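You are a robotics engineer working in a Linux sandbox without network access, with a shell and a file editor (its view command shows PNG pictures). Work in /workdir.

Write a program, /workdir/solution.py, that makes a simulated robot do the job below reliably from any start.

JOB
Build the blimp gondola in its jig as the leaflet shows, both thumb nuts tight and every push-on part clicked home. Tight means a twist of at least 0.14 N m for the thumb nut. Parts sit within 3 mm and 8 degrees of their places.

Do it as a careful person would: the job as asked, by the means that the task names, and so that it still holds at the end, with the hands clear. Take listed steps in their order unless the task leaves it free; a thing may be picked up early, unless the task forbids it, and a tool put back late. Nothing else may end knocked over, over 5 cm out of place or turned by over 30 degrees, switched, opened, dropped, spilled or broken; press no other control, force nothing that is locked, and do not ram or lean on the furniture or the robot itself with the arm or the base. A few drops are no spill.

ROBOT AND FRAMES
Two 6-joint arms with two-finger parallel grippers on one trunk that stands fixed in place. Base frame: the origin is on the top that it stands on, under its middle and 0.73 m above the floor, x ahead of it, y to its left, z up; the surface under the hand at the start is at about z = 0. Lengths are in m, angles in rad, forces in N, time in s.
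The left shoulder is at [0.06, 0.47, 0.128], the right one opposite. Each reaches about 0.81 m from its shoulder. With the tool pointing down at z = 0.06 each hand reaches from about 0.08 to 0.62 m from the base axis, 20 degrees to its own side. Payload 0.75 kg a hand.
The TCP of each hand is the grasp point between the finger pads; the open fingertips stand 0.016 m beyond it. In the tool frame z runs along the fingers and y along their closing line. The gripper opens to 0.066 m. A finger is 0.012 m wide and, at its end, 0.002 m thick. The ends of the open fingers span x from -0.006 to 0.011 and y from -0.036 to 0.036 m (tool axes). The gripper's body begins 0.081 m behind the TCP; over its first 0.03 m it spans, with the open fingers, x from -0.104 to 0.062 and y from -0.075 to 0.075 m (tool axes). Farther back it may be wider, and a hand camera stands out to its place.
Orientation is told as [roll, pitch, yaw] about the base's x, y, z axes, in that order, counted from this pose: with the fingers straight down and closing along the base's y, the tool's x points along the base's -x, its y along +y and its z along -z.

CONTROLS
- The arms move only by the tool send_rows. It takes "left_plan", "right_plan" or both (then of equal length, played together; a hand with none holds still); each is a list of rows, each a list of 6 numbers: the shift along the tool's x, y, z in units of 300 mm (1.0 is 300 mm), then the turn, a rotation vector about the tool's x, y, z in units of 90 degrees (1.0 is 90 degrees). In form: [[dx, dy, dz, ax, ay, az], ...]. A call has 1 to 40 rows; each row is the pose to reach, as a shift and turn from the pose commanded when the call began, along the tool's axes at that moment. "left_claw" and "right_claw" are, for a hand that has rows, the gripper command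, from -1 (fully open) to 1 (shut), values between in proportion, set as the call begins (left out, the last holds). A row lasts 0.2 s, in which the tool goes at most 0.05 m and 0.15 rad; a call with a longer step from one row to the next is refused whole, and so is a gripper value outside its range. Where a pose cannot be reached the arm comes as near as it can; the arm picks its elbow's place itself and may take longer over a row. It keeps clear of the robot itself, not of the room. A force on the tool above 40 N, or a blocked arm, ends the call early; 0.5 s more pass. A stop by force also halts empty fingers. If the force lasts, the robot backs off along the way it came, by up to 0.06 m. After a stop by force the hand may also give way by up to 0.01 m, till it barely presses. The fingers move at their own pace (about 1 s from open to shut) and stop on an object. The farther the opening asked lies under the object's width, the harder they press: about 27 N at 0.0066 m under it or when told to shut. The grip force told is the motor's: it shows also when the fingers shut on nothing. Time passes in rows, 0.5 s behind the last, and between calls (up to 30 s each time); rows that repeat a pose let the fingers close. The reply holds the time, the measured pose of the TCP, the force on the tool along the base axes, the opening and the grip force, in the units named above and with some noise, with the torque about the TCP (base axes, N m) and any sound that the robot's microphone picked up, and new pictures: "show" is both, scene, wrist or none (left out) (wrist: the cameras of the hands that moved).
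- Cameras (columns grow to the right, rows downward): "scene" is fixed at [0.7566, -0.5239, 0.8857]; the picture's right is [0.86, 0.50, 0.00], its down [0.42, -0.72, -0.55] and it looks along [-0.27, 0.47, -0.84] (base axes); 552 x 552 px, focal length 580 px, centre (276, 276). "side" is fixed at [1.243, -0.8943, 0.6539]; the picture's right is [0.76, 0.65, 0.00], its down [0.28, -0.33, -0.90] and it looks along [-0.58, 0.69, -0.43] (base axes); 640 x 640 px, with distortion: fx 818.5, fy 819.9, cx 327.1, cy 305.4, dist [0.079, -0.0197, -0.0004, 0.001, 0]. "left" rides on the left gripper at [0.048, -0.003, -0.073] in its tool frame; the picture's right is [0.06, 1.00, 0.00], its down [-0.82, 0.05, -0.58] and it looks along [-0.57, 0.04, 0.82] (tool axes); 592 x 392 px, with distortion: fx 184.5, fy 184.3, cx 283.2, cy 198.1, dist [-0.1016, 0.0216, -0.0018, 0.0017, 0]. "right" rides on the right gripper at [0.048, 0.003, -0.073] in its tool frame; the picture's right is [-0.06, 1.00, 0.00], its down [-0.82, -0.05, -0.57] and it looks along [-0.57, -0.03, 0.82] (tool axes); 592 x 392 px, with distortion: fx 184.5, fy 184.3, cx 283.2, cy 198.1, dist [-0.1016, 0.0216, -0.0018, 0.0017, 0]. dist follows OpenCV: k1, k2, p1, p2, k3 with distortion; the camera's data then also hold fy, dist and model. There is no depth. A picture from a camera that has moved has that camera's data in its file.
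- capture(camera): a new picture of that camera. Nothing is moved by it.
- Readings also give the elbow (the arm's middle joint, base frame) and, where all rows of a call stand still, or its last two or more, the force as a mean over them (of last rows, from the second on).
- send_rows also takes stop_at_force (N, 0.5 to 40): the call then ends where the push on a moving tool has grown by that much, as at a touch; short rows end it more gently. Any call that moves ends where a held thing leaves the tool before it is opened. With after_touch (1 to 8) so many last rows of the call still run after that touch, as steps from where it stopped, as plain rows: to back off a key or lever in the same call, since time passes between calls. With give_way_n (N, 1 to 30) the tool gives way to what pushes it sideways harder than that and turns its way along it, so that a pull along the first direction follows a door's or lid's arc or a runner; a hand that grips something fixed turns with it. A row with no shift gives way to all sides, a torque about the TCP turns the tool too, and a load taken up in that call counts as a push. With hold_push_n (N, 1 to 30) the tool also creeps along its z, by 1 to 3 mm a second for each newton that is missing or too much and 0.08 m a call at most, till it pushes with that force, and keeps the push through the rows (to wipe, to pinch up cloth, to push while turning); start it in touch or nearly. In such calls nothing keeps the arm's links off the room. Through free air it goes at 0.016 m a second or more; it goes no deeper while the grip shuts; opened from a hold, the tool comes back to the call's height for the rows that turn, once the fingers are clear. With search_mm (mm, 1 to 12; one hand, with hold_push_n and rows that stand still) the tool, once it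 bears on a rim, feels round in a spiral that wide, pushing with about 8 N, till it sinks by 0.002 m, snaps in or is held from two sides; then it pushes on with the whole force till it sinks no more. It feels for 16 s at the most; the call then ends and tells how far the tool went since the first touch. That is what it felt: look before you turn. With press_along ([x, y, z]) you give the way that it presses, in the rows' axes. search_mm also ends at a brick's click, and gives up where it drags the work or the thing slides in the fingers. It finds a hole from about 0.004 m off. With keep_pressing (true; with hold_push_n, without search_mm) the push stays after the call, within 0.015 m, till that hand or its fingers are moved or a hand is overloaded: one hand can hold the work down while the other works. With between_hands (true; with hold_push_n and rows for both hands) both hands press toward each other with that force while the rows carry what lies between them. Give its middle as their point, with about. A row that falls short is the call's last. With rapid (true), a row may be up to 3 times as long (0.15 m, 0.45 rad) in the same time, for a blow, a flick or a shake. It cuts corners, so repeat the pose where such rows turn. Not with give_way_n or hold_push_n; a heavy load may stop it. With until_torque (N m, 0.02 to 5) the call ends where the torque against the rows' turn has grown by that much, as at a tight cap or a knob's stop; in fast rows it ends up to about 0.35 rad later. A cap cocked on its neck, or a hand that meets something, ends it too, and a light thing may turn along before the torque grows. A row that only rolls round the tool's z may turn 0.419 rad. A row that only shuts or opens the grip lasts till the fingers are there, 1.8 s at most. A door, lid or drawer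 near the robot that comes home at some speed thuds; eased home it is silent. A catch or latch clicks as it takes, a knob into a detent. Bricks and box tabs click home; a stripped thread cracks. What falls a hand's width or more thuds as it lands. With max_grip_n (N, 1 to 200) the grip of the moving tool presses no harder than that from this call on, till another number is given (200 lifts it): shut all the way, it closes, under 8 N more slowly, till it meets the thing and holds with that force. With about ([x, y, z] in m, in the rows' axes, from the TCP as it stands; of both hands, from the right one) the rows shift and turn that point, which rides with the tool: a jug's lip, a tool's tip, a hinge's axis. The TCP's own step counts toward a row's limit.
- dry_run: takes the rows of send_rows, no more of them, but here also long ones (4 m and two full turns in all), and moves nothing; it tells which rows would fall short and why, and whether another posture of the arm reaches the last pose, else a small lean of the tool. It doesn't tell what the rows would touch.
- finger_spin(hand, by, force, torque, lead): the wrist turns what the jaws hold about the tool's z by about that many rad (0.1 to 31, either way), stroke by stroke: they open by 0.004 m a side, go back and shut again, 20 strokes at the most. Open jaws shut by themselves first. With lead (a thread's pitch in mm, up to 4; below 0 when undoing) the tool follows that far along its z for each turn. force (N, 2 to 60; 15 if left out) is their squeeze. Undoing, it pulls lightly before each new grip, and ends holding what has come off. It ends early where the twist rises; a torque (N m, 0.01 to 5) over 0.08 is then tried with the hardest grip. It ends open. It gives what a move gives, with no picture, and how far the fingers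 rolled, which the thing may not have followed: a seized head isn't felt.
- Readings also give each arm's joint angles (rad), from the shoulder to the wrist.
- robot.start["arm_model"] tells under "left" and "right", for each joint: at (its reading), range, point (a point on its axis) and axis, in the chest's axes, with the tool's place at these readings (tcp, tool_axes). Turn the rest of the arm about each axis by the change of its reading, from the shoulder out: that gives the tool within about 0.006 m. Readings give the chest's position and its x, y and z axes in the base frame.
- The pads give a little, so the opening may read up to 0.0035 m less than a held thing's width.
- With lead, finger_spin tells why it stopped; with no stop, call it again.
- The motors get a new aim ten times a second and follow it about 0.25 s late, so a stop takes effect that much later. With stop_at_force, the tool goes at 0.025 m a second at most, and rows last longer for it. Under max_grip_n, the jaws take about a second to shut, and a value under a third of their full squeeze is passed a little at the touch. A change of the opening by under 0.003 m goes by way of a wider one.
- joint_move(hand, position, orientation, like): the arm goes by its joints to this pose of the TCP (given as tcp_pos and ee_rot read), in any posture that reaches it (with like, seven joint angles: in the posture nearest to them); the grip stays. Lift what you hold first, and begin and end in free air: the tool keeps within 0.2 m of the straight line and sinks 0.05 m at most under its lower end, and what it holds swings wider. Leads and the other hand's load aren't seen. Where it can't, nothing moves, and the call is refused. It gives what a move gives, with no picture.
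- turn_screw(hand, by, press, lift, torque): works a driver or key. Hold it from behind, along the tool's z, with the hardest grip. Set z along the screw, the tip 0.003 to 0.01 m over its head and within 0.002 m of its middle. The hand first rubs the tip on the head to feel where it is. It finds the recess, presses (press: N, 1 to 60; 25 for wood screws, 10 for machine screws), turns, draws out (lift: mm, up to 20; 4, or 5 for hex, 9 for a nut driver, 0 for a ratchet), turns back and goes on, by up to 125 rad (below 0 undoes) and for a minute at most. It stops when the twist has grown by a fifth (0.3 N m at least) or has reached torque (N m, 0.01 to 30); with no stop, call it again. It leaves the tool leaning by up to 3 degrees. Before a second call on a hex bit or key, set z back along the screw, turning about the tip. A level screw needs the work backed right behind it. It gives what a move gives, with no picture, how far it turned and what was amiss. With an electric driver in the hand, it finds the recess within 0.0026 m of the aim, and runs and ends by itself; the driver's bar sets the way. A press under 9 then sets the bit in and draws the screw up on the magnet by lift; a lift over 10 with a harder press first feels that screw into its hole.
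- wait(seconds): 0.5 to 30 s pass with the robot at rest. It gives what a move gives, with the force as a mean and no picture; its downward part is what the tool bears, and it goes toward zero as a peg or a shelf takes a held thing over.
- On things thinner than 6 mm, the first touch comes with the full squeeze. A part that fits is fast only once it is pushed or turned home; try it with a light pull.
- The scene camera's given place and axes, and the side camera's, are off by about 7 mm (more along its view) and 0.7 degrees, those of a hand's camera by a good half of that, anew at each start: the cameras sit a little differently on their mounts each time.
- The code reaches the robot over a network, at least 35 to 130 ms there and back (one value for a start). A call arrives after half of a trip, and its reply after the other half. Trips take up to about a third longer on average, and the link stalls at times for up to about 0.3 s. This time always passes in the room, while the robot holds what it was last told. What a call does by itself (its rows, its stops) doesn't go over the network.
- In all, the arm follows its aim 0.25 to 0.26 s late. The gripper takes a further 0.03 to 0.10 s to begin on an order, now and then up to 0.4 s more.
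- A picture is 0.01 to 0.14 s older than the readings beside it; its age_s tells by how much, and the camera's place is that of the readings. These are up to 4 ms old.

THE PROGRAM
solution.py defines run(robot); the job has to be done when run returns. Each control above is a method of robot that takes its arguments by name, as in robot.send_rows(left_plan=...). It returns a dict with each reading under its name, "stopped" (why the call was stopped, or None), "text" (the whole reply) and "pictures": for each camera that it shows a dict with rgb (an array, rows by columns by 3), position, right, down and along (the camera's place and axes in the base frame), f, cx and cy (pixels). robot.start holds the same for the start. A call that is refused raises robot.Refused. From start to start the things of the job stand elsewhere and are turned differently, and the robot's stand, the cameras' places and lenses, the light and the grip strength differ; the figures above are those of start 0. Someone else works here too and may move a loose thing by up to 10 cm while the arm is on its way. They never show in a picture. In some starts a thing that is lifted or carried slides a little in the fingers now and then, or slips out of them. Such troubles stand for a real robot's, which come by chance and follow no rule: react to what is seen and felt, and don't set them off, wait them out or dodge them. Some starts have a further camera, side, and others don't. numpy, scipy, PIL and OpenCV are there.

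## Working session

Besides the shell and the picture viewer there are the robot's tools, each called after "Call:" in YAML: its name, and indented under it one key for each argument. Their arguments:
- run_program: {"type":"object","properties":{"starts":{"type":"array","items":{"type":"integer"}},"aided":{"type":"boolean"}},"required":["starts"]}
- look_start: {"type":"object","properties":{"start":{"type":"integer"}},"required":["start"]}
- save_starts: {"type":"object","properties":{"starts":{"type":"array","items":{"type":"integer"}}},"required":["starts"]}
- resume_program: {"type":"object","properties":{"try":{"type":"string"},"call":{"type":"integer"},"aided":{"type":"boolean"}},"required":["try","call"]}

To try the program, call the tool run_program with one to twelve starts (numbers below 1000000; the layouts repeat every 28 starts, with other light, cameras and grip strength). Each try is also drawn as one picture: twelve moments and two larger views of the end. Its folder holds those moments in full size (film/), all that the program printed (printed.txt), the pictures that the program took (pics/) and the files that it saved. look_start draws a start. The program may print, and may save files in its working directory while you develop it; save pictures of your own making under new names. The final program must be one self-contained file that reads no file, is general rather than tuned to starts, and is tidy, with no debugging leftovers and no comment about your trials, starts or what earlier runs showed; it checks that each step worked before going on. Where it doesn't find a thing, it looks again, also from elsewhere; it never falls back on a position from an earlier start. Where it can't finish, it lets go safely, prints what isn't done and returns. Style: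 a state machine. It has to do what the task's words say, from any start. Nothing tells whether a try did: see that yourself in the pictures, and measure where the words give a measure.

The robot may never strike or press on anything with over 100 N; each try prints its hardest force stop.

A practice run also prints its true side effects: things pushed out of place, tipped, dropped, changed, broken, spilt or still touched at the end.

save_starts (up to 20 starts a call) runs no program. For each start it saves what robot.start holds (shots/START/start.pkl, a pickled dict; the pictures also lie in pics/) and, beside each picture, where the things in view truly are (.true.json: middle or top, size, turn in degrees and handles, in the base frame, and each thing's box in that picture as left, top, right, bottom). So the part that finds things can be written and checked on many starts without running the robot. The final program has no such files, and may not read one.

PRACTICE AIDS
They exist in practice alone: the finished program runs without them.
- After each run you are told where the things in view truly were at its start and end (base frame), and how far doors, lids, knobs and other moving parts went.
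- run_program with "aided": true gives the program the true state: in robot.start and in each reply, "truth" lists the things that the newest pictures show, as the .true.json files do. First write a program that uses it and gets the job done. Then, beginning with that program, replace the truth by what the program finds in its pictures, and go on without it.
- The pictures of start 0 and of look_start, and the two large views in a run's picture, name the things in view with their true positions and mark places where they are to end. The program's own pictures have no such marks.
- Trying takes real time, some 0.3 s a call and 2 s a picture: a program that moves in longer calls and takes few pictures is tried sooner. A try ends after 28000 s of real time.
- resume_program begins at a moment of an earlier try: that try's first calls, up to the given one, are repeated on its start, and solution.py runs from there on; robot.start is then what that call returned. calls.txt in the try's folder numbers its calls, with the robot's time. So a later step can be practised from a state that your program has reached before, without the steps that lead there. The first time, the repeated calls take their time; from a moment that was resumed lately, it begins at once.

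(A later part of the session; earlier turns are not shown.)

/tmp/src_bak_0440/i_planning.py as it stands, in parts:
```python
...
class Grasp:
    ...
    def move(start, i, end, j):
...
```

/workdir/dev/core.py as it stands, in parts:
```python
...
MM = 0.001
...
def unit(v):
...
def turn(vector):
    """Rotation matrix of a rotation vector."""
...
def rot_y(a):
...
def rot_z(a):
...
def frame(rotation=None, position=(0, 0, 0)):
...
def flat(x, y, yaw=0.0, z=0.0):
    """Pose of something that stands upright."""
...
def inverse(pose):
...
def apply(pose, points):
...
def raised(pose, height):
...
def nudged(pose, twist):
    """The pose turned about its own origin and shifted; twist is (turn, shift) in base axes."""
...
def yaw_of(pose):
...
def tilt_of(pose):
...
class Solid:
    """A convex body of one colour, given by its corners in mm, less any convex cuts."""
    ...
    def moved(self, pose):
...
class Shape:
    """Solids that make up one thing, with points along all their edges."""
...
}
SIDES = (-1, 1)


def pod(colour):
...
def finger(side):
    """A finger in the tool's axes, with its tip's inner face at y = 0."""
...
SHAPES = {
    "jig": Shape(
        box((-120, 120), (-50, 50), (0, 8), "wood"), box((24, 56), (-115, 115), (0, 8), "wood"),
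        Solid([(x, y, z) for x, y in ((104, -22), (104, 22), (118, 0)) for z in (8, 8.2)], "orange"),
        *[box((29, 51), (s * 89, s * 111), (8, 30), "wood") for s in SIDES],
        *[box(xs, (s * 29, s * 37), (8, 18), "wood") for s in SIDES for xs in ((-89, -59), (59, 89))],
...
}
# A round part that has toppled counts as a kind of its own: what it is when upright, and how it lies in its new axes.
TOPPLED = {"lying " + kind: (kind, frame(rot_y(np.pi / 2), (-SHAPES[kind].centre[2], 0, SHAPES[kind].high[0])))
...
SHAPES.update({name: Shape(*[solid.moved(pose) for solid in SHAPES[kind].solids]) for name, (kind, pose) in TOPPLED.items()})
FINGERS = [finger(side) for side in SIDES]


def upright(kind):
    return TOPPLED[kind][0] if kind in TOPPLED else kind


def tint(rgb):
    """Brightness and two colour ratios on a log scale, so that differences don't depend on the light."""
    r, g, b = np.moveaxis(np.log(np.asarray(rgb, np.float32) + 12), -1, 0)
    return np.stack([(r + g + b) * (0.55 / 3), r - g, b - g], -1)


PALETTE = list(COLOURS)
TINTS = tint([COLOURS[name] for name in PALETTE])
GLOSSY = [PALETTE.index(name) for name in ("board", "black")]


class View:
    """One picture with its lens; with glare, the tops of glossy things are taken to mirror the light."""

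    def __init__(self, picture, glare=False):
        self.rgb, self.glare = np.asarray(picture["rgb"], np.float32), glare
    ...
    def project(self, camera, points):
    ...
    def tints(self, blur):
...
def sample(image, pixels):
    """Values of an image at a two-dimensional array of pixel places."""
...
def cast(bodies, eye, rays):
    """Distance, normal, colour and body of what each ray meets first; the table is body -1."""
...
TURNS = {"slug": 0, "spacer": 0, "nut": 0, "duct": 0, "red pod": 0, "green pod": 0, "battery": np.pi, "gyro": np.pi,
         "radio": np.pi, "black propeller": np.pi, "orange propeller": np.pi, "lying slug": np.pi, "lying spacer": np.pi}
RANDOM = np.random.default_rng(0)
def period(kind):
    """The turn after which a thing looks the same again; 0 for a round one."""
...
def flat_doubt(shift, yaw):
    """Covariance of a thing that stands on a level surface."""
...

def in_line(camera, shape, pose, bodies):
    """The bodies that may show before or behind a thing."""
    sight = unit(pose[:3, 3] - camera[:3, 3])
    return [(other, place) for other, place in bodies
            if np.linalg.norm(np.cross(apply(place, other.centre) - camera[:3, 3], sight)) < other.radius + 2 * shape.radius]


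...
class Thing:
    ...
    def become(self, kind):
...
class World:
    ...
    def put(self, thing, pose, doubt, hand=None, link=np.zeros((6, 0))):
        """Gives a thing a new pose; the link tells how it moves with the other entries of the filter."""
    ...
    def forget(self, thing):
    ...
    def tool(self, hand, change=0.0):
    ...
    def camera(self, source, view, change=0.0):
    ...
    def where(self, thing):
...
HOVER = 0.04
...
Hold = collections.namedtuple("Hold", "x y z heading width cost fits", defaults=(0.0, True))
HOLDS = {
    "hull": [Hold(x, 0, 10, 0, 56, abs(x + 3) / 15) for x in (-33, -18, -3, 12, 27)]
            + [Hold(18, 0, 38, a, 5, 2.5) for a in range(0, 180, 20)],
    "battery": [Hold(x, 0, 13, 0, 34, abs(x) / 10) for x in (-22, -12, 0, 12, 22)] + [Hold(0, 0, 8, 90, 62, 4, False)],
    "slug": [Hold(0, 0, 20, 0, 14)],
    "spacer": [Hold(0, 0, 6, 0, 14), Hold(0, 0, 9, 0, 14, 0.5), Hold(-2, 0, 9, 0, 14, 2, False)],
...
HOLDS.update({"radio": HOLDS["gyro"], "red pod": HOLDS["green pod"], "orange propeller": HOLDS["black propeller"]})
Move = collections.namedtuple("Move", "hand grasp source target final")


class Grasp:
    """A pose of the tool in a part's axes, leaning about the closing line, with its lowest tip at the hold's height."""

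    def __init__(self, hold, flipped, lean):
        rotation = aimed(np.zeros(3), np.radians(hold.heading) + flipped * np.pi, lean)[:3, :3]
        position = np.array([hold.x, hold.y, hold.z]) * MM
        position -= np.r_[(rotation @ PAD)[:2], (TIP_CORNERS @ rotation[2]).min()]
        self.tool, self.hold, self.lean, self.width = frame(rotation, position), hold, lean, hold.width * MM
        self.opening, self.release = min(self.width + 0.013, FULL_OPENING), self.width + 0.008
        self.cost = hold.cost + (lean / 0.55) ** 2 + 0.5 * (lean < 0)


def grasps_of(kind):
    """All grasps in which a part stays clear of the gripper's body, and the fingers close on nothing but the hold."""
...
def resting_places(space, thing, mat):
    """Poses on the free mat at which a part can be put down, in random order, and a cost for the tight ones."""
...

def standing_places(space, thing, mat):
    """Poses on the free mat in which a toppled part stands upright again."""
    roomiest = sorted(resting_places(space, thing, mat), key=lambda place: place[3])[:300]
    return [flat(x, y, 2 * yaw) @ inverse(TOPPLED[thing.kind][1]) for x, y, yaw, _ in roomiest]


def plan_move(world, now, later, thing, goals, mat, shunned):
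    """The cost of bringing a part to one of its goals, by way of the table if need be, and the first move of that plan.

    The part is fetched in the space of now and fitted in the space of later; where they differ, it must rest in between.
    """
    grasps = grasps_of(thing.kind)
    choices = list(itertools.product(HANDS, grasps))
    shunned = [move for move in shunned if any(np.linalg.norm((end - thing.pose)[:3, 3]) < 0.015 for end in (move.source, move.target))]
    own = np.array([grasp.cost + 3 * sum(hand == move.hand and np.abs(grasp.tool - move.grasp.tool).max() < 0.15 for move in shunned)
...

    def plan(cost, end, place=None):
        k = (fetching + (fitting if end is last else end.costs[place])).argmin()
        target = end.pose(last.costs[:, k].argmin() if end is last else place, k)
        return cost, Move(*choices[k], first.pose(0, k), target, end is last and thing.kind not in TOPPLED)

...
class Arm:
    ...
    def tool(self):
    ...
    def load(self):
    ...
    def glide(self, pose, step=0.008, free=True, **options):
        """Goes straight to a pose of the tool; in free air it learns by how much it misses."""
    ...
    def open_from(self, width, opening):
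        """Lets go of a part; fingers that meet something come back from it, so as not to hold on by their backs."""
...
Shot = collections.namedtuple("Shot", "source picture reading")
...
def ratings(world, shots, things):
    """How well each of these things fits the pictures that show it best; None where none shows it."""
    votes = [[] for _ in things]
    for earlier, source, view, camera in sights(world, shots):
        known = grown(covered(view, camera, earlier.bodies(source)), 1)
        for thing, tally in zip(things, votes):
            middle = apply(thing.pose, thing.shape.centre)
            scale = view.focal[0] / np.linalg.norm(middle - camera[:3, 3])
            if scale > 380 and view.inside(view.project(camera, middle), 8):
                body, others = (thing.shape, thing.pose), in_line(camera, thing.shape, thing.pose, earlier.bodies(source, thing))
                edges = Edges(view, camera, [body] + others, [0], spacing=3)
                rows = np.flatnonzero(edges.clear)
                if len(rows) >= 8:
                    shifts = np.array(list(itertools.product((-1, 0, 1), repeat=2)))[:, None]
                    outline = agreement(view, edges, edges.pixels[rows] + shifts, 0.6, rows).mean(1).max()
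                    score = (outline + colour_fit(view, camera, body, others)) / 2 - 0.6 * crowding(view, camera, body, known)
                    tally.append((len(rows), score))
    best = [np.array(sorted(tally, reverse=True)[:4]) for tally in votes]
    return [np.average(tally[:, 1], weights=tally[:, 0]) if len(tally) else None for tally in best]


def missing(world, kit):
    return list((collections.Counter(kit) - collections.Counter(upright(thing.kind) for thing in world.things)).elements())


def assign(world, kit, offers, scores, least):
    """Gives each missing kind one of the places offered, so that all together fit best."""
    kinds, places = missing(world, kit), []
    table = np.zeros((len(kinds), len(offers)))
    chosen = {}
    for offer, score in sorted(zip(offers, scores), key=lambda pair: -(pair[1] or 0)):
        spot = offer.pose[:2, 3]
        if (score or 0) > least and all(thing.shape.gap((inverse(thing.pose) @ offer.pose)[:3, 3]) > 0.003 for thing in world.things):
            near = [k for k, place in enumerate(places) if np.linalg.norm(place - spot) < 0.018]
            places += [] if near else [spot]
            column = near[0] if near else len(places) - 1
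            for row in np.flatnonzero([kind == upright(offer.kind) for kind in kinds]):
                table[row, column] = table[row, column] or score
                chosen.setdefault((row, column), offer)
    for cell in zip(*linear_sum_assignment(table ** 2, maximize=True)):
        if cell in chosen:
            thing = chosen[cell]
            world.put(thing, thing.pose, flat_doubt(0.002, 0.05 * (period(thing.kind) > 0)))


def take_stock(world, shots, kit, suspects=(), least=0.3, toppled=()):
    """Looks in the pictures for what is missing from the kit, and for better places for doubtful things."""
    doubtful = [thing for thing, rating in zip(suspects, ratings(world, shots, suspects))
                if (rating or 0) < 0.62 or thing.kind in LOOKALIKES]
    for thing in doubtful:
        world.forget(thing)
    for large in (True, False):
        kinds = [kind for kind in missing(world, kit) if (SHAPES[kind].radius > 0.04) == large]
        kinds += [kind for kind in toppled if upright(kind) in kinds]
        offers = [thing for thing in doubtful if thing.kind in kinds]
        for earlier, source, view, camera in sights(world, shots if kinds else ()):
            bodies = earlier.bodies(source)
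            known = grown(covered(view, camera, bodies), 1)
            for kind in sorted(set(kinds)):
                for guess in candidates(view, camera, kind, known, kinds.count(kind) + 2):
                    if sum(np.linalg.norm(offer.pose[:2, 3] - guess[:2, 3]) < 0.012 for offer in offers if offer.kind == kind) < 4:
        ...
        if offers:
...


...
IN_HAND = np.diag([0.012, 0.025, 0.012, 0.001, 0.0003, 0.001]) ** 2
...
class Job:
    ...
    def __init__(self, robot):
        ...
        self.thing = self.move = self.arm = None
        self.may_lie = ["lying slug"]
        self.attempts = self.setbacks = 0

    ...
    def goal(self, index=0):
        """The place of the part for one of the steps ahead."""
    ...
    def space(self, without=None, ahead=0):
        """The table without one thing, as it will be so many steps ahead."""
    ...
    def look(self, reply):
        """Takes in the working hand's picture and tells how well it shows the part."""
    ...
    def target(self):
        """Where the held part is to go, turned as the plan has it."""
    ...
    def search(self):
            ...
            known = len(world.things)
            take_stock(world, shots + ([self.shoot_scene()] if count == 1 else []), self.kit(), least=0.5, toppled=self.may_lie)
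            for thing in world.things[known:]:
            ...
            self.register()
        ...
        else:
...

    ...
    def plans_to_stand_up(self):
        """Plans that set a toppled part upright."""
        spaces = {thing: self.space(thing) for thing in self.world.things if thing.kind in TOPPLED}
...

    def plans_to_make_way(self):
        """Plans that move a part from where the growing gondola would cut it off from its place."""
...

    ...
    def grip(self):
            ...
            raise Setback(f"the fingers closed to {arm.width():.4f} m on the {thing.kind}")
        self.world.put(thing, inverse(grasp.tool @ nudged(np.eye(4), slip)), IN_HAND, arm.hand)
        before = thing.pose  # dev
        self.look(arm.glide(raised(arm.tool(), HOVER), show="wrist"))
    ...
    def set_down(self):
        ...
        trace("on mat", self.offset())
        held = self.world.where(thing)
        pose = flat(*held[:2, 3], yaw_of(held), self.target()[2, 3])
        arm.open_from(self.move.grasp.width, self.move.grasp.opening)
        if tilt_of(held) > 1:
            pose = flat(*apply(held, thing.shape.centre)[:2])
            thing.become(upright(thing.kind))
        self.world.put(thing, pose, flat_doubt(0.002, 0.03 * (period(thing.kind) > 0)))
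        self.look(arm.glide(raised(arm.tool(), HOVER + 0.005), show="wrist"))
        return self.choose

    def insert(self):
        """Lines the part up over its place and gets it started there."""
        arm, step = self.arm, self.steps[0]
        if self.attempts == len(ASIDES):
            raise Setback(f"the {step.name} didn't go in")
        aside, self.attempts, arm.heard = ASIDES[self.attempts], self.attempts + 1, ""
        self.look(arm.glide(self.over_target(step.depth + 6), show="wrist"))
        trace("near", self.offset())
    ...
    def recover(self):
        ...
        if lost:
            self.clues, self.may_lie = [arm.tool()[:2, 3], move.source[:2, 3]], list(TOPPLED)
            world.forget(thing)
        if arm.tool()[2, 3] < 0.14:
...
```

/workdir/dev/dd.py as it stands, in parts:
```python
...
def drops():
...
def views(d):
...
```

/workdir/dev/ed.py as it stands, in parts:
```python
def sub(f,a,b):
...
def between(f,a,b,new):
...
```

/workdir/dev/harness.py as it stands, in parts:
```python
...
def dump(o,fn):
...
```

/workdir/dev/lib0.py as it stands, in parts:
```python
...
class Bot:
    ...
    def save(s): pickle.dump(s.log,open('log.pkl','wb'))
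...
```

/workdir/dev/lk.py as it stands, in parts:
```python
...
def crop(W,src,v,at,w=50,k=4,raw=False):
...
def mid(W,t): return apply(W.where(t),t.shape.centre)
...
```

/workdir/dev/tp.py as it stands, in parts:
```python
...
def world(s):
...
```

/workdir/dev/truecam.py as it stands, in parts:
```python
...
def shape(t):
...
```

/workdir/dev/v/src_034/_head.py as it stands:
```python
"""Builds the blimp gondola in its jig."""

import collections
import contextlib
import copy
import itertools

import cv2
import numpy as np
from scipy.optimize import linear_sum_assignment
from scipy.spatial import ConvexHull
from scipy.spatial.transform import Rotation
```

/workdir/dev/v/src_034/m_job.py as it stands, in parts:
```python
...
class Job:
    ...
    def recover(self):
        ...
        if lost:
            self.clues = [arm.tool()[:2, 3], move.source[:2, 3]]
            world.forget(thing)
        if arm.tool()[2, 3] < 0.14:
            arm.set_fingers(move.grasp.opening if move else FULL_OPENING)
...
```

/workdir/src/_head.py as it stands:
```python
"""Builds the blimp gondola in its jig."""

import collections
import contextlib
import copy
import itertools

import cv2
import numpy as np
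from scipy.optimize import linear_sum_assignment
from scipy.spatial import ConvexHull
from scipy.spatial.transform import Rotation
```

```bash
cd /workdir/dev; cp -r ../src v/src_036b; cat ed.py; cat dd.py; cat xdata.py; cat xdrop.py; cat lk.py | head -70; cat build.py mk.py tail.py
```

```text
def sub(f,a,b):
    f='/workdir/src/'+f.removesuffix('.py')+'.py';s=open(f).read();assert s.count(a)==1,(f,a,s.count(a));open(f,'w').write(s.replace(a,b))
def between(f,a,b,new):
    f='/workdir/src/'+f.removesuffix('.py')+'.py';s=open(f).read();assert s.count(a)==1,(f,a);i=s.index(a);j=s.index(b,i);open(f,'w').write(s[:i]+new+s[j:])
from lk import *
import re
def drops():
    out=[]
    for s in (16,22,24,25,27):
        for l in open(R(37,s)+'/log.txt'):
            m=re.search(r'DROPPED (.*) at (\S+) (\S+) looks (\d+) (\d+)',l)
            if m:
                fs=[f for f in sorted(glob.glob(R(37,s)+'/looks/*')) if int(m[4])<int(f.split('/')[-1][:4])<=int(m[5])]
                out.append(dict(s=s,kind=m[1],spot=np.array([float(m[2]),float(m[3])]),files=fs))
    return out
def views(d):
    V=[]
    for f in d['files']:
        W,src,pic=harness.load(f);v=View(pic);W.observe(src,v);V.append((W,src,v,pic))
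    return V
if __name__=='__main__':
    D=drops();print(len(D));T={}
    for i,d in enumerate(D):
        V=views(d);best=[]
        for W,src,v,_ in V:
            cam=W.camera(src,v);known=grown(covered(v,cam,W.bodies(src)),2)
            places,pixels,seen=on_grid(v,cam,.01,.003)
            om=off_mat(v,cam);col={'camera':'grey','gyro':'pink','radio':'blue','fin':'red','duct':'white','nut':'yellow','battery':'purple'}.get(d['kind'],d['kind'].split()[0])
            lk=np.maximum(likeness(om,CONTRASTS[PALETTE.index(col)]),0)**3*foreign(om)*(1-known)
            m=cv2.GaussianBlur(sample(np.float32(lk),pixels)*seen,(0,0),3)*np.exp(-((places[...,:2]-d['spot'])**2).sum(2)/.15**2)
            best.append(m)
        m=sum(best);d['at']=places.reshape(-1,3)[m.argmax()]
        ims=[crop(W,src,v,d['at'],w=36,k=3,raw=True) for W,src,v,_ in V if v.inside(v.project(W.camera(src,v),d['at'][None]))[0]][:2]
        ims+=[np.zeros((216,216,3),np.uint8)]*(2-len(ims));im=np.hstack(ims);cv2.putText(im,f"{i} {d['s']}",(3,14),0,.5,(255,255,255))
        T.setdefault(d['kind'].split()[-1],[]).append(im)
    pickle.dump(D,open('v/drops.pkl','wb'))
    save('v/a.png',T['camera']+T['gyro']+T['radio']+T['fin'],4);save('v/b.png',T['pod']+T['propeller'],4);save('v/c.png',T['duct']+T['nut']+T['battery'],4)

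def SETUP(job):
    job.survey();W=job.world;rng=np.random.default_rng(START)
    for kind in ['camera','gyro','radio','fin','green pod','red pod','black propeller','orange propeller','duct','duct','nut','nut','battery']:
        ts=job.loose(kind)
        if not ts: continue
        t=ts[0];sp=job.space(t)
        pl=sorted(resting_places(sp,t,job.mat),key=lambda p:p[3])[:400]
        free=cv2.distanceTransform(np.uint8((sp.layers[0]==0)&job.mat),cv2.DIST_L2,3)
        pl=sorted(pl,key=lambda p:-min(free[tuple(map_cells(np.array(p[:3]))[::-1])],55))[:25]
        c,m=plan_move(W,sp,sp,t,[flat(*p[:3]) for p in pl],job.mat,[])
        if not np.isfinite(c): note('no plan',kind);continue
        job.thing,job.move,t.pose=t,m._replace(final=False),m.source
        try:
            job.approach();job.grip();a=job.arm
            a.travel(job.space(),W.joints_for(a.hand,job.over_target(rng.uniform(50,80))))
            T=a.tool()
            for k in range(30):
                v=unit(rng.normal(size=3)*[1,1,0]);P=frame(turn(v*rng.uniform(.4,1.2))@T[:3,:3],T[:3,3]);q=W.joints_for(a.hand,P)
                if within_limits(q) and np.abs(q-a.joints()).max()<1.5 and job.space().room_for(W.link_balls(a.hand,q[None]),P[None],*hand_points(.05))[0]==ROOMY:
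                    a.follow([command_for(a.hand,q)]);break
            a.set_fingers(m.grasp.opening);spot=a.tool()[:2,3];W.forget(t);sp=job.space()
            n0=harness.N[0]
            for hand,q in [plan_lookout(W,sp,spot,x) for x in (-.8,0,.8)]:
                if q is not None: job.shoot(sp,hand,q)
            note('DROPPED',kind,'at',*spot.round(3),'looks',n0,harness.N[0])
            cv2.circle(job.clutter,map_cells(np.r_[spot,0]).tolist(),35,25,-1)
        except (Setback,job.robot.Refused) as e:
            note('failed',kind,e)
            if t in W.things: W.forget(t)
            job.arm.set_fingers(.066);job.arm.glide(raised(job.arm.tool(),.04))
    job.thing=None
    return job.finish

def SETUP(job):
    todo={'slug':1,'spacer':1};rng=np.random.default_rng(START);old=Job.grip
    def grip(self):
        nxt=old(self);k=self.thing.kind
        if todo.get(k):
            todo[k]-=1;a=self.arm;T=a.tool();ang=rng.uniform(.3,.7)*(1 if self.move.grasp.lean>.3 else -1)
            P=T@frame(None,PAD)@frame(rot_y(ang))@frame(None,-PAD)
            if within_limits(self.world.joints_for(a.hand,P)): a.glide(P)
            a.set_fingers(self.move.grasp.opening);a.set_fingers(0.0);note('TEST DROP',k,round(np.degrees(ang)))
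            raise Setback('test drop')
        return nxt
    grip.__name__='grip';Job.grip=grip
from sv import *
import core,harness,glob,sys,json
harness.G.update(vars(core))
def looks(run): return sorted(glob.glob(glob.glob(f'/workdir/runs/{run}*')[0]+'/looks/*.pkl')) if not run[-1].isdigit() or True else None
def R(n,s): return f'/workdir/runs/{n:03d}_start{s}'
def look(n,s,call,obs=True):
    W,src,pic=harness.load(glob.glob(R(n,s)+f'/looks/{call:04d}_*')[0]);v=View(pic);sc=W.observe(src,v) if obs else None
    return W,src,v,sc
def crop(W,src,v,at,w=50,k=4,raw=False):
    cam=W.camera(src,v);p=v.project(cam,np.asarray(at)[None])[0];b=W.bodies(src)
    return draw(v,cam,b,[] if raw else range(len(W.things)),k,(*p,w))
def th(W,kind,i=0): return [t for t in W.things if t.kind==kind][i]
def mid(W,t): return apply(W.where(t),t.shape.centre)
def ck(n,s,call=None):
    fs=sorted(glob.glob(R(n,s)+'/ck/*.pkl'));return harness.load(fs[-1] if call is None else R(n,s)+f'/ck/{call:04d}.pkl')[0]
def why(W,space,kind,pose,spacing,top=6):
    out=[]
    for h in HANDS:
        for g in grasps_of(kind):
            for e in equivalents(spacing):
                T=pose@e@g.tool;q=W.joints_for(h,T);q2=W.joints_for(h,raised(T,HOVER))
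                if within_limits(q) and within_limits(q2):
                    P,G=hand_points(g.opening);X=apply(T,P);c=np.clip(map_cells(X),0,np.array(MAP_SIZE[::-1])-1)
                    m=(X[:,2]-HEADROOM[G])/MM-space.layers[G+1,c[:,1],c[:,0]];i=m.argmin()
                    out.append((m[i],h,g.hold[:4],round(np.degrees(g.lean)),round(np.degrees(yaw_of(e))),P[i]*1e3 if i<len(P) else 'arm',X[i]*1e3,q))
    print(len(out),'reachable',sum(o[0]>0 for o in out),'free')
    for o in sorted(out,key=lambda o:-o[0])[:top]: print(round(o[0],1),*o[1:])
import glob,sys
HEAD=open('/workdir/src/_head.py').read()
def raw(): return HEAD+''.join('\n\n'+open(f).read() for f in sorted(glob.glob('/workdir/src/[a-z]_*.py')))
def text(): return raw()+'\n\ndef trace(*words): pass\n'
def final(): return ''.join(l for l in raw().splitlines(True) if not l.strip().startswith('trace(') and not l.rstrip().endswith('# dev'))
def make(): open('/workdir/dev/core.py','w').write(text())
if __name__=='__main__':
    make()
    if sys.argv[1:]==['final']: open('/workdir/solution.py','w').write(final())
# mk.py [start:try:call[:until]]... [until=NAME] [extra.py]
import sys,build
build.make();a=sys.argv[1:]
ex=open(a.pop()).read() if a and a[-1].endswith('.py') else ''
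until=next((x[6:] for x in a if x.startswith('until=')),None)
res={int(p[0]):(int(p[1]),int(p[2]),p[3] if len(p)>3 else until) for p in (x.split(':') for x in a if ':' in x)}
open('/workdir/solution.py','w').write(build.text()+"\n\nimport sys;sys.path.insert(0,'/workdir/dev')\nimport harness\nfrom harness import note\n"+f"UNTIL={until!r};RESUME={res!r}\n"+open('/workdir/dev/tail.py').read()+ex+"\nrun=harness.wrap(globals(),main)\n")
import os,re
trace=note
START=int(re.search(r'start(\d+)',os.getcwd()).group(1))
def main(robot):
    until=UNTIL
    if robot.start['time_s']>0:
        n,call,until=RESUME[START]
        job,name=harness.load('/workdir/runs/%03d_start%d/ck/%04d.pkl'%(n,START,call),robot);harness.N[0]=call
        import pickle;robot.start={**robot.start,'pictures':pickle.load(open('/workdir/shots/0/start.pkl','rb'))['pictures']};fresh=Job(robot)
        for k,v in vars(fresh).items(): vars(job).setdefault(k,v)
        for h in HANDS:
            for k,v in vars(fresh.arms[h]).items(): vars(job.arms[h]).setdefault(k,v)
        state=getattr(job,name);job.world.note(robot.start)
        job.steps=STEPS[len(STEPS)-len(job.steps):]
    else: job=Job(robot);state=job.survey
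    if 'SETUP' in globals(): state=SETUP(job) or state
    while state is not None:
        harness.dump((job,state.__name__),'ck/%04d.pkl'%harness.N[0]) if not os.path.exists('ck/%04d.pkl'%harness.N[0]) else None
        if state.__name__=='choose' and job.steps and (job.steps[0].name==until or job.world.reading['time_s']>2600): break
        note('>',state.__name__);state=job.advance(state) if hasattr(job,'advance') else state()
```

```bash
cd /workdir/dev; cat > e1.py <<'EOF'
from ed import *
between('c_shapes','# A round part that has toppled','FINGERS = ','''# Half the length and width of the socket under a part that looks much the same whichever way up it is.
SOCKETS = {"gyro": (2, 8), "radio": (2, 8), "camera": (4, 4)}
''')
sub('c_shapes','''FINGERS = [finger(side) for side in SIDES]

''','''FINGERS = [finger(side) for side in SIDES]


def tipped(kind, rotation):
    """The pose of a part that lies on the table's origin, turned like this."""
    corners = np.vstack([solid.corners for solid in SHAPES[kind].solids]) @ rotation.T
    return frame(rotation, np.r_[-(corners.min(0) + corners.max(0))[:2] / 2, -corners[:, 2].min()])


# The ways in which parts may come to lie: turned about the vertical and then tipped over, by so many degrees.
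TUMBLES = [("on its side", 0, 90, ("slug", "spacer", "nut", "gyro", "radio", "black propeller", "orange propeller")),
           ("on its side", 0, 100, ("green pod", "red pod")),
           ("on its right", 90, 90, ("gyro", "radio", "camera", "fin")),
           ("on its left", -90, 90, ("camera", "fin")),
           ("on its back", 180, 90, ("camera",)),
           ("upside down", 180, 180, ("gyro", "radio", "camera"))]
# A toppled part counts as a kind of its own: what it is when upright, and how that lies in its new axes.
TOPPLED = {f"{kind} {way}": (kind, tipped(kind, rot_y(np.radians(pitch)) @ rot_z(np.radians(yaw)) @ rot_y(SWEEP * (kind == "fin"))))
           for way, yaw, pitch, kinds in TUMBLES for kind in kinds}
SHAPES.update({name: Shape(*[solid.moved(pose) for solid in SHAPES[kind].solids]) for name, (kind, pose) in TOPPLED.items()})

''')
sub('c_shapes','''    return TOPPLED[kind][0] if kind in TOPPLED else kind''','''    """The kind that a thing is when it stands, and the pose of that in the thing's axes."""
    return TOPPLED.get(kind, (kind, np.eye(4)))''')
sub('c_shapes','SIDES = (-1, 1)\n','SIDES = (-1, 1)\nSWEEP = np.radians(24.3)\n')
sub('f_finding','''"orange propeller": np.pi, "lying slug": np.pi, "lying spacer": np.pi}''','''"orange propeller": np.pi, "slug on its side": np.pi,
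         "spacer on its side": np.pi, "nut on its side": np.pi, "gyro upside down": np.pi, "radio upside down": np.pi}''')
sub('f_finding','''def in_line(''','''def socket_fit(view, camera, kind, pose, others):
    """1 where a part's underside shows its dark socket, -1 where it shows none, 0 where it can't be seen."""
    kind, lie = upright(kind)
    pose, eye = pose @ lie, camera[:3, 3]
    sight = pose[:3, 3] - eye
    if kind not in SOCKETS or unit(sight) @ pose[:3, 2] < 0.25 or cast(others, eye, unit(sight)[None])[0][0] < np.linalg.norm(sight):
        return 0.0
    ring = np.array([(x, y, 0) for x in (-1, 0, 1) for y in (-1, 0, 1) if x or y])
    half = np.r_[SOCKETS[kind], 0] * MM
    inner, outer = sample(view.tints(0.5), view.project(camera, apply(pose, [ring * half / 2, ring * (half + SHAPES[kind].high[1] - half[1]) / 2])))[..., 0]
    return np.clip((np.median(outer) - inner.mean()) / 0.08 - 1, -1, 1)


def in_line(''')
sub('f_finding','ring * (half + SHAPES[kind].high[1] - half[1]) / 2','ring * (half - SHAPES[kind].low) / 2')
sub('k_stock','''                    tally.append((len(rows), score))''','''                    tally.append((len(rows), score + 0.15 * socket_fit(view, camera, thing.kind, thing.pose, others)))''')
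sub('k_stock','collections.Counter(upright(thing.kind) for','collections.Counter(upright(thing.kind)[0] for')
sub('k_stock','kind == upright(offer.kind) for','kind == upright(offer.kind)[0] for')
sub('k_stock','least=0.3, toppled=()','least=0.3, fallen=()')
sub('k_stock','kinds += [kind for kind in toppled if upright(kind) in kinds]','kinds += [name for name, (kind, _) in TOPPLED.items() if kind in kinds and kind in fallen]')
between('i_planning','    "lying slug"','    "boom"','')
sub('i_planning','''Move = collections''','''Move = collections''')
sub('i_planning','''class Grasp:''','''def holds_across(shape):
    """Holds a little below half height, wherever two sides of a toppled part lie opposite each other."""
    holds, uncut = [], [(Shape(*[Solid(solid.corners / MM, solid.colour) for solid in shape.solids]), np.eye(4))]
    for share, heading in [(share, 0) for share in np.linspace(-0.36, 0.36, 5)] + [(0, 90)]:
        point, across = shape.centre + [2 * share * shape.high[0], 0, 0], rot_z(np.radians(heading))[:, 1]
        depths, normals, _, _ = map(np.concatenate, zip(*[cast(uncut, point + side * across, -side * across[None]) for side in SIDES]))
        if (np.abs(normals @ across) > 0.93).all():
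            x, y, z = (point + across * (depths[0] - depths[1]) / 2) / MM
            holds.append(Hold(x, y, max(z - 5, 2), heading, (2 - depths.sum()) / MM, 2.5 * abs(share) + heading / 45))
    return holds


HOLDS.update({kind: holds_across(SHAPES[kind]) for kind in TOPPLED})


class Grasp:''')
between('i_planning','def standing_places','def plan_move','''def righted_places(space, thing, mat):
    """Poses on the free mat in which a toppled part is tipped back by about a quarter turn."""
    tilt = tilt_of(upright(thing.kind)[1])
    back = tipped(thing.kind, rot_y(-tilt if tilt < 2 else -np.pi / 2))
    roomiest = sorted(resting_places(space, thing, mat), key=lambda place: place[3])[:300]
    return [flat(x, y, RANDOM.uniform(-np.pi, np.pi)) @ back for x, y, _, _ in roomiest]


''')
sub('i_planning','end is last and thing.kind not in TOPPLED)','end is last and fits_goal)')
sub('i_planning','''    def plan(cost, end, place=None):''','''    fits_goal = thing.kind not in TOPPLED or upright(thing.kind)[0] == "fin"

    def plan(cost, end, place=None):''')
sub('i_planning','''
    fits_goal = thing''','''    fits_goal = thing''')
sub('m_job','self.may_lie = ["lying slug"]','self.fallen = set()')
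sub('m_job','least=0.5, toppled=self.may_lie)','least=0.5, fallen=self.fallen | {"slug"})')
between('m_job','        """Plans that set a toppled part upright."""','    def plans_to_make_way','''        """Plans that set a toppled part upright; the fin stands only in its slot."""
        plans = []
        for thing in [thing for thing in self.world.things if thing.kind in TOPPLED]:
            (kind, lie), space = upright(thing.kind), self.space(thing)
            goals = [self.goal() @ inverse(lie)] if kind == "fin" else righted_places(space, thing, self.mat)
            plans.append((*plan_move(self.world, space, space, thing, goals, self.mat, self.shunned), thing))
            self.fallen.add(kind)
        return plans

''')
sub('m_job','''        self.world.put(thing, inverse(grasp.tool @ nudged(np.eye(4), slip)), IN_HAND, arm.hand)
''','''        kind, lie = upright(thing.kind)
        thing.become(kind)
        self.move = self.move._replace(source=self.move.source @ lie, target=self.move.target @ lie)
        self.world.put(thing, inverse(grasp.tool @ nudged(np.eye(4), slip)) @ lie, IN_HAND, arm.hand)
''')
between('m_job','''        held = self.world.where(thing)
''','    def insert','''        held = self.world.where(thing)
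        arm.open_from(self.move.grasp.width, self.move.grasp.opening)
        if thing.kind in self.fallen and self.target()[2, 3] < 0.04:
            return self.look_anew
        self.world.put(thing, flat(*held[:2, 3], yaw_of(held), self.target()[2, 3]), flat_doubt(0.002, 0.03 * (period(thing.kind) > 0)))
        self.look(arm.glide(raised(arm.tool(), HOVER + 0.005), show="wrist"))
        return self.choose

    def look_anew(self):
        """Leaves a part that has had a fall, to find out afresh which way up it lies now."""
        self.clues = [apply(self.world.where(self.thing), self.thing.shape.centre)[:2]] * 2
        self.world.forget(self.thing)
        self.thing, self.move, self.setbacks = None, None, self.setbacks + 1
        self.arm.glide(raised(self.arm.tool(), HOVER + 0.005))
        return self.search

''')
sub('m_job','''if thing.kind in self.fallen and self.target()[2, 3] < 0.04:''','''if thing.kind in self.fallen:''')
sub('m_job','''            self.clues, self.may_lie = [arm.tool()[:2, 3], move.source[:2, 3]], list(TOPPLED)
''','''            self.clues = [arm.tool()[:2, 3], move.source[:2, 3]]
            self.fallen.add(thing.kind)
''')
EOF
python3 e1.py && python3 build.py && export OMP_NUM_THREADS=1 OPENBLAS_NUM_THREADS=1 && python3 -c "
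from core import *
for k in TOPPLED: print(k,np.round((SHAPES[k].high-SHAPES[k].low)*1e3,1),len(grasps_of(k)),[tuple(np.round(h[:5]).astype(int).tolist()) for h in HOLDS[k]])
"; grep -n "lying\|upright(" ../src/*.py
```

```text
slug on its side [30.  14.1 14.1] 90 [(-11, 0, 2, 0, 14), (-5, 0, 2, 0, 14), (0, 0, 2, 0, 14), (5, 0, 2, 0, 14), (11, 0, 2, 0, 14), (0, 0, 2, 90, 30)]
spacer on its side [16.  14.1 14.1] 90 [(-6, 0, 2, 0, 14), (-3, 0, 2, 0, 14), (0, 0, 2, 0, 14), (3, 0, 2, 0, 14), (6, 0, 2, 0, 14), (0, 0, 2, 90, 16)]
nut on its side [12.  22.1 22.1] 90 [(-4, 0, 6, 0, 22), (-2, 0, 6, 0, 22), (0, 0, 6, 0, 22), (2, 0, 6, 0, 22), (4, 0, 6, 0, 22), (0, 0, 6, 90, 12)]
gyro on its side [21.8 25.8 15.8] 348 [(-8, 0, 3, 0, 26), (-4, 0, 3, 0, 26), (0, 0, 3, 0, 26), (4, 0, 3, 0, 26), (8, 0, 3, 0, 26), (0, 0, 3, 90, 22)]
radio on its side [21.8 25.8 15.8] 348 [(-8, 0, 3, 0, 26), (-4, 0, 3, 0, 26), (0, 0, 3, 0, 26), (4, 0, 3, 0, 26), (8, 0, 3, 0, 26), (0, 0, 3, 90, 22)]
black propeller on its side [22.  47.6 14.1] 86 [(-8, 0, 2, 0, 14), (-4, 0, 2, 0, 14), (0, 0, 2, 0, 14), (4, 0, 2, 0, 14), (0, 0, 2, 90, 22)]
orange propeller on its side [22.  47.6 14.1] 86 [(-8, 0, 2, 0, 14), (-4, 0, 2, 0, 14), (0, 0, 2, 0, 14), (4, 0, 2, 0, 14), (0, 0, 2, 90, 22)]
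green pod on its side [42.8 24.1 26.2] 117 [(-15, 0, 8, 0, 24), (-8, 0, 8, 0, 24), (0, 0, 8, 0, 17), (-4, 0, 8, 90, 32)]
red pod on its side [42.8 24.1 26.2] 117 [(-15, 0, 8, 0, 24), (-8, 0, 8, 0, 24), (0, 0, 8, 0, 17), (-4, 0, 8, 90, 32)]
gyro on its right [21.8 15.8 25.8] 348 [(-8, 0, 8, 0, 16), (-4, 0, 8, 0, 16), (0, 0, 8, 0, 16), (4, 0, 8, 0, 16), (8, 0, 8, 0, 16), (0, 0, 8, 90, 22)]
radio on its right [21.8 15.8 25.8] 348 [(-8, 0, 8, 0, 16), (-4, 0, 8, 0, 16), (0, 0, 8, 0, 16), (4, 0, 8, 0, 16), (8, 0, 8, 0, 16), (0, 0, 8, 90, 22)]
camera on its right [25.8 25.9 23.8] 245 [(-9, -3, 7, 0, 20), (-5, -3, 7, 0, 20), (0, 0, 7, 0, 26), (5, 0, 7, 0, 26), (9, 0, 7, 0, 26), (0, 0, 7, 90, 26)]
fin on its right [67.1 27.3  6. ] 232 [(-12, 0, 2, 0, 25), (0, 0, 2, 0, 23), (12, 0, 2, 0, 20), (24, 0, 2, 0, 18)]
camera on its left [25.8 25.9 23.8] 245 [(-9, 3, 7, 0, 20), (-5, 3, 7, 0, 20), (0, 0, 7, 0, 26), (5, 0, 7, 0, 26), (9, 0, 7, 0, 26), (0, 0, 7, 90, 26)]
fin on its left [67.1 27.3  6. ] 232 [(-12, 0, 2, 0, 25), (0, 0, 2, 0, 23), (12, 0, 2, 0, 20), (24, 0, 2, 0, 18)]
camera on its back [25.8 23.8 25.9] 348 [(-9, 0, 8, 0, 24), (-5, 0, 8, 0, 24), (0, 0, 8, 0, 24), (5, 0, 8, 0, 24), (9, 0, 8, 0, 24), (0, 0, 8, 90, 26)]
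gyro upside down [15.8 25.8 21.8] 90 [(-6, 0, 6, 0, 26), (-3, 0, 6, 0, 26), (0, 0, 6, 0, 26), (3, 0, 6, 0, 26), (6, 0, 6, 0, 26), (0, 0, 6, 90, 16)]
radio upside down [15.8 25.8 21.8] 90 [(-6, 0, 6, 0, 26), (-3, 0, 6, 0, 26), (0, 0, 6, 0, 26), (3, 0, 6, 0, 26), (6, 0, 6, 0, 26), (0, 0, 6, 90, 16)]
camera upside down [25.9 23.8 25.8] 290 [(-9, 0, 8, 0, 24), (-5, 0, 8, 0, 24), (0, 0, 8, 0, 24), (5, 0, 8, 0, 24), (0, 0, 8, 90, 26)]
../src/c_shapes.py:106:def upright(kind):
../src/f_finding.py:140:    kind, lie = upright(kind)
../src/i_planning.py:122:    tilt = tilt_of(upright(thing.kind)[1])
../src/i_planning.py:140:    fits_goal = thing.kind not in TOPPLED or upright(thing.kind)[0] == "fin"
../src/k_stock.py:35:    return list((collections.Counter(kit) - collections.Counter(upright(thing.kind)[0] for thing in world.things)).elements())
../src/k_stock.py:49:            for row in np.flatnonzero([kind == upright(offer.kind)[0] for kind in kinds]):
../src/m_job.py:214:            (kind, lie), space = upright(thing.kind), self.space(thing)
../src/m_job.py:265:        kind, lie = upright(thing.kind)
```

```bash
cd /workdir/dev; python3 - <<'EOF'
from ed import *
sub('i_planning','point, across = shape.centre + [2 * share * shape.high[0], 0, 0], rot_z','point, across = shape.high * [2 * share, 0, 0.45], rot_z')
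sub('i_planning','max(z - 5, 2), heading','max(z - 4.5, 2), heading')
EOF
python3 build.py; cat > de.py <<'EOF'
from dd import *
import time
D=pickle.load(open('v/drops.pkl','rb'));par=int(sys.argv[1]);T=[]
ids=[i for i,d in enumerate(D) if d['kind'] not in ('duct','battery') and d['files']]
if len(sys.argv)>2: ids=[int(a) for a in sys.argv[2:]]
for i in ids[par::2] if par<2 else ids:
    d=D[i];V=views(d);W=V[-1][0];shots=[Shot(src,pic,w.reading) for w,src,v,pic in V];t0=time.time()
    kit=[upright(t.kind)[0] for t in W.things]+[d['kind']];n=len(W.things);log={}
    old=core.assign
    def spy(world,kit,offers,scores,least):
        for o,s in zip(offers,scores):
            if s is not None and s>log.get(o.kind,(-9,))[0]: log[o.kind]=(s,o.pose)
        old(world,kit,offers,scores,least)
    core.assign=spy;take_stock(W,shots,kit,least=.5,fallen={d['kind']});core.assign=old
    got=W.things[n:]
    print(i,d['s'],d['kind'],'->',[t.kind for t in got],{k[len(d['kind']):].split(' ')[-1] or 'up':round(float(s),2) for k,(s,p) in sorted(log.items(),key=lambda x:-x[1][0])},round(time.time()-t0),flush=True)
    at=mid(W,got[0]) if got else d['at']
    ims=[crop(W.at(s.reading),s.source,View(s.picture),at,w=30,k=3) for s in shots]
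    ims+=[np.zeros_like(ims[0])]*(3-len(ims));im=np.hstack(ims);cv2.putText(im,f"{i} {got[0].kind if got else '-'}",(3,14),0,.5,(255,255,255));pickle.dump(im,open(f'v/de{i}.pkl','wb'))
EOF
export OMP_NUM_THREADS=1 OPENBLAS_NUM_THREADS=1; (python3 de.py 0 > v/de0.txt 2>&1 &  python3 de.py 1 > v/de1.txt 2>&1; wait); sort -k3,4 -s <(cat v/de0.txt v/de1.txt | sort -n)
```

```text
6 16 black propeller -> ['black propeller on its side'] {'side': 0.72, 'up': 0.53} 2
19 22 black propeller -> ['black propeller on its side'] {'side': 0.66, 'up': 0.51} 2
31 24 black propeller -> ['black propeller on its side'] {'side': 0.68, 'up': 0.44} 2
44 25 black propeller -> ['black propeller on its side'] {'side': 0.51, 'up': 0.36} 2
56 27 black propeller -> ['black propeller'] {'up': 0.75, 'side': 0.4} 2
0 16 camera -> ['camera upside down'] {'down': 0.51, 'back': 0.49, 'right': 0.39, 'up': 0.36, 'left': 0.36} 4
13 22 camera -> ['camera upside down'] {'down': 0.77, 'back': 0.65, 'left': 0.59, 'up': 0.58, 'right': 0.55} 4
25 24 camera -> ['camera on its right'] {'right': 0.8, 'up': 0.71, 'left': 0.71, 'down': 0.6, 'back': 0.55} 3
38 25 camera -> ['camera on its right'] {'right': 0.82, 'up': 0.74, 'left': 0.73, 'down': 0.68, 'back': 0.6} 3
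51 27 camera -> ['camera upside down'] {'down': 0.78, 'back': 0.71, 'right': 0.61, 'left': 0.61, 'up': 0.59} 6
3 16 fin -> ['fin on its left'] {'left': 0.66, 'right': 0.59, 'up': 0.33} 5
16 22 fin -> ['fin on its left'] {'left': 0.7, 'right': 0.56, 'up': 0.25} 4
28 24 fin -> ['fin on its right'] {'right': 0.73, 'left': 0.54, 'up': 0.26} 3
41 25 fin -> ['fin on its right'] {'right': 0.61, 'left': 0.5, 'up': 0.15} 4
54 27 fin -> ['fin on its left'] {'left': 0.72, 'right': 0.59, 'up': 0.21} 4
4 16 green pod -> ['green pod'] {'up': 0.71, 'side': 0.69} 1
17 22 green pod -> ['green pod on its side'] {'side': 0.6} 1
29 24 green pod -> ['green pod on its side'] {'side': 0.58} 1
42 25 green pod -> ['green pod on its side'] {'side': 0.74, 'up': 0.41} 1
55 27 green pod -> ['green pod'] {'up': 0.67, 'side': 0.41} 2
1 16 gyro -> ['gyro on its side'] {'side': 0.83, 'up': 0.65, 'right': 0.55, 'down': 0.5} 3
14 22 gyro -> [] {'down': 0.88, 'up': 0.82, 'right': 0.81, 'side': 0.65} 3
26 24 gyro -> ['gyro on its side'] {'side': 0.83, 'up': 0.58, 'right': 0.52, 'down': 0.39} 3
39 25 gyro -> ['gyro on its right'] {'right': 0.73, 'up': 0.67, 'side': 0.61, 'down': 0.52} 3
52 27 gyro -> ['gyro on its side'] {'side': 0.86, 'up': 0.75, 'right': 0.65, 'down': 0.6} 2
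10 16 nut -> ['nut'] {'up': 0.88, 'side': 0.82} 1
11 16 nut -> ['nut'] {'up': 0.84, 'side': 0.74} 1
22 22 nut -> ['nut'] {'up': 0.89, 'side': 0.78} 1
23 22 nut -> ['nut on its side'] {'side': 0.83, 'up': 0.83} 1
35 24 nut -> ['nut'] {'up': 0.88, 'side': 0.76} 1
36 24 nut -> ['nut'] {'up': 0.88, 'side': 0.73} 1
48 25 nut -> ['nut'] {'up': 0.85, 'side': 0.76} 1
49 25 nut -> ['nut'] {'up': 0.77, 'side': 0.75} 1
60 27 nut -> [] {} 1
61 27 nut -> ['nut'] {'up': 0.8, 'side': 0.73} 1
7 16 orange propeller -> ['orange propeller'] {'up': 0.81, 'side': 0.42} 1
20 22 orange propeller -> ['orange propeller'] {'up': 0.84, 'side': 0.52} 3
32 24 orange propeller -> ['orange propeller on its side'] {'side': 0.79, 'up': 0.46} 1
45 25 orange propeller -> ['orange propeller on its side'] {'side': 0.77, 'up': 0.48} 2
57 27 orange propeller -> ['orange propeller on its side'] {'side': 0.78, 'up': 0.43} 2
2 16 radio -> ['radio on its side'] {'side': 0.79, 'up': 0.71, 'right': 0.65, 'down': 0.56} 3
15 22 radio -> ['radio'] {'up': 0.76, 'right': 0.66, 'side': 0.62, 'down': 0.61} 2
27 24 radio -> ['radio on its right'] {'right': 0.88, 'up': 0.76, 'side': 0.7, 'down': 0.62} 3
40 25 radio -> ['radio upside down'] {'down': 0.88, 'up': 0.79, 'side': 0.73, 'right': 0.68} 3
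53 27 radio -> ['radio'] {'up': 0.78, 'right': 0.75, 'down': 0.63, 'side': 0.57} 3
5 16 red pod -> ['red pod on its side'] {'side': 0.72, 'up': 0.31} 1
18 22 red pod -> ['red pod on its side'] {'side': 0.79, 'up': 0.38} 2
30 24 red pod -> ['red pod'] {'up': 0.74, 'side': 0.5} 1
43 25 red pod -> ['red pod on its side'] {'side': 0.72} 2
```

```bash
cd /workdir/dev; cat > dm.py <<'EOF'
from lk import *
save('v/a.png',[pickle.load(open(f'v/de{i}.pkl','rb')) for i in sys.argv[1:]],3)
EOF
python3 dm.py 0 13 25 38 51 4 17 29 14 39 27 23 44 3 41 26 52 2
```

```text
(no output)
```

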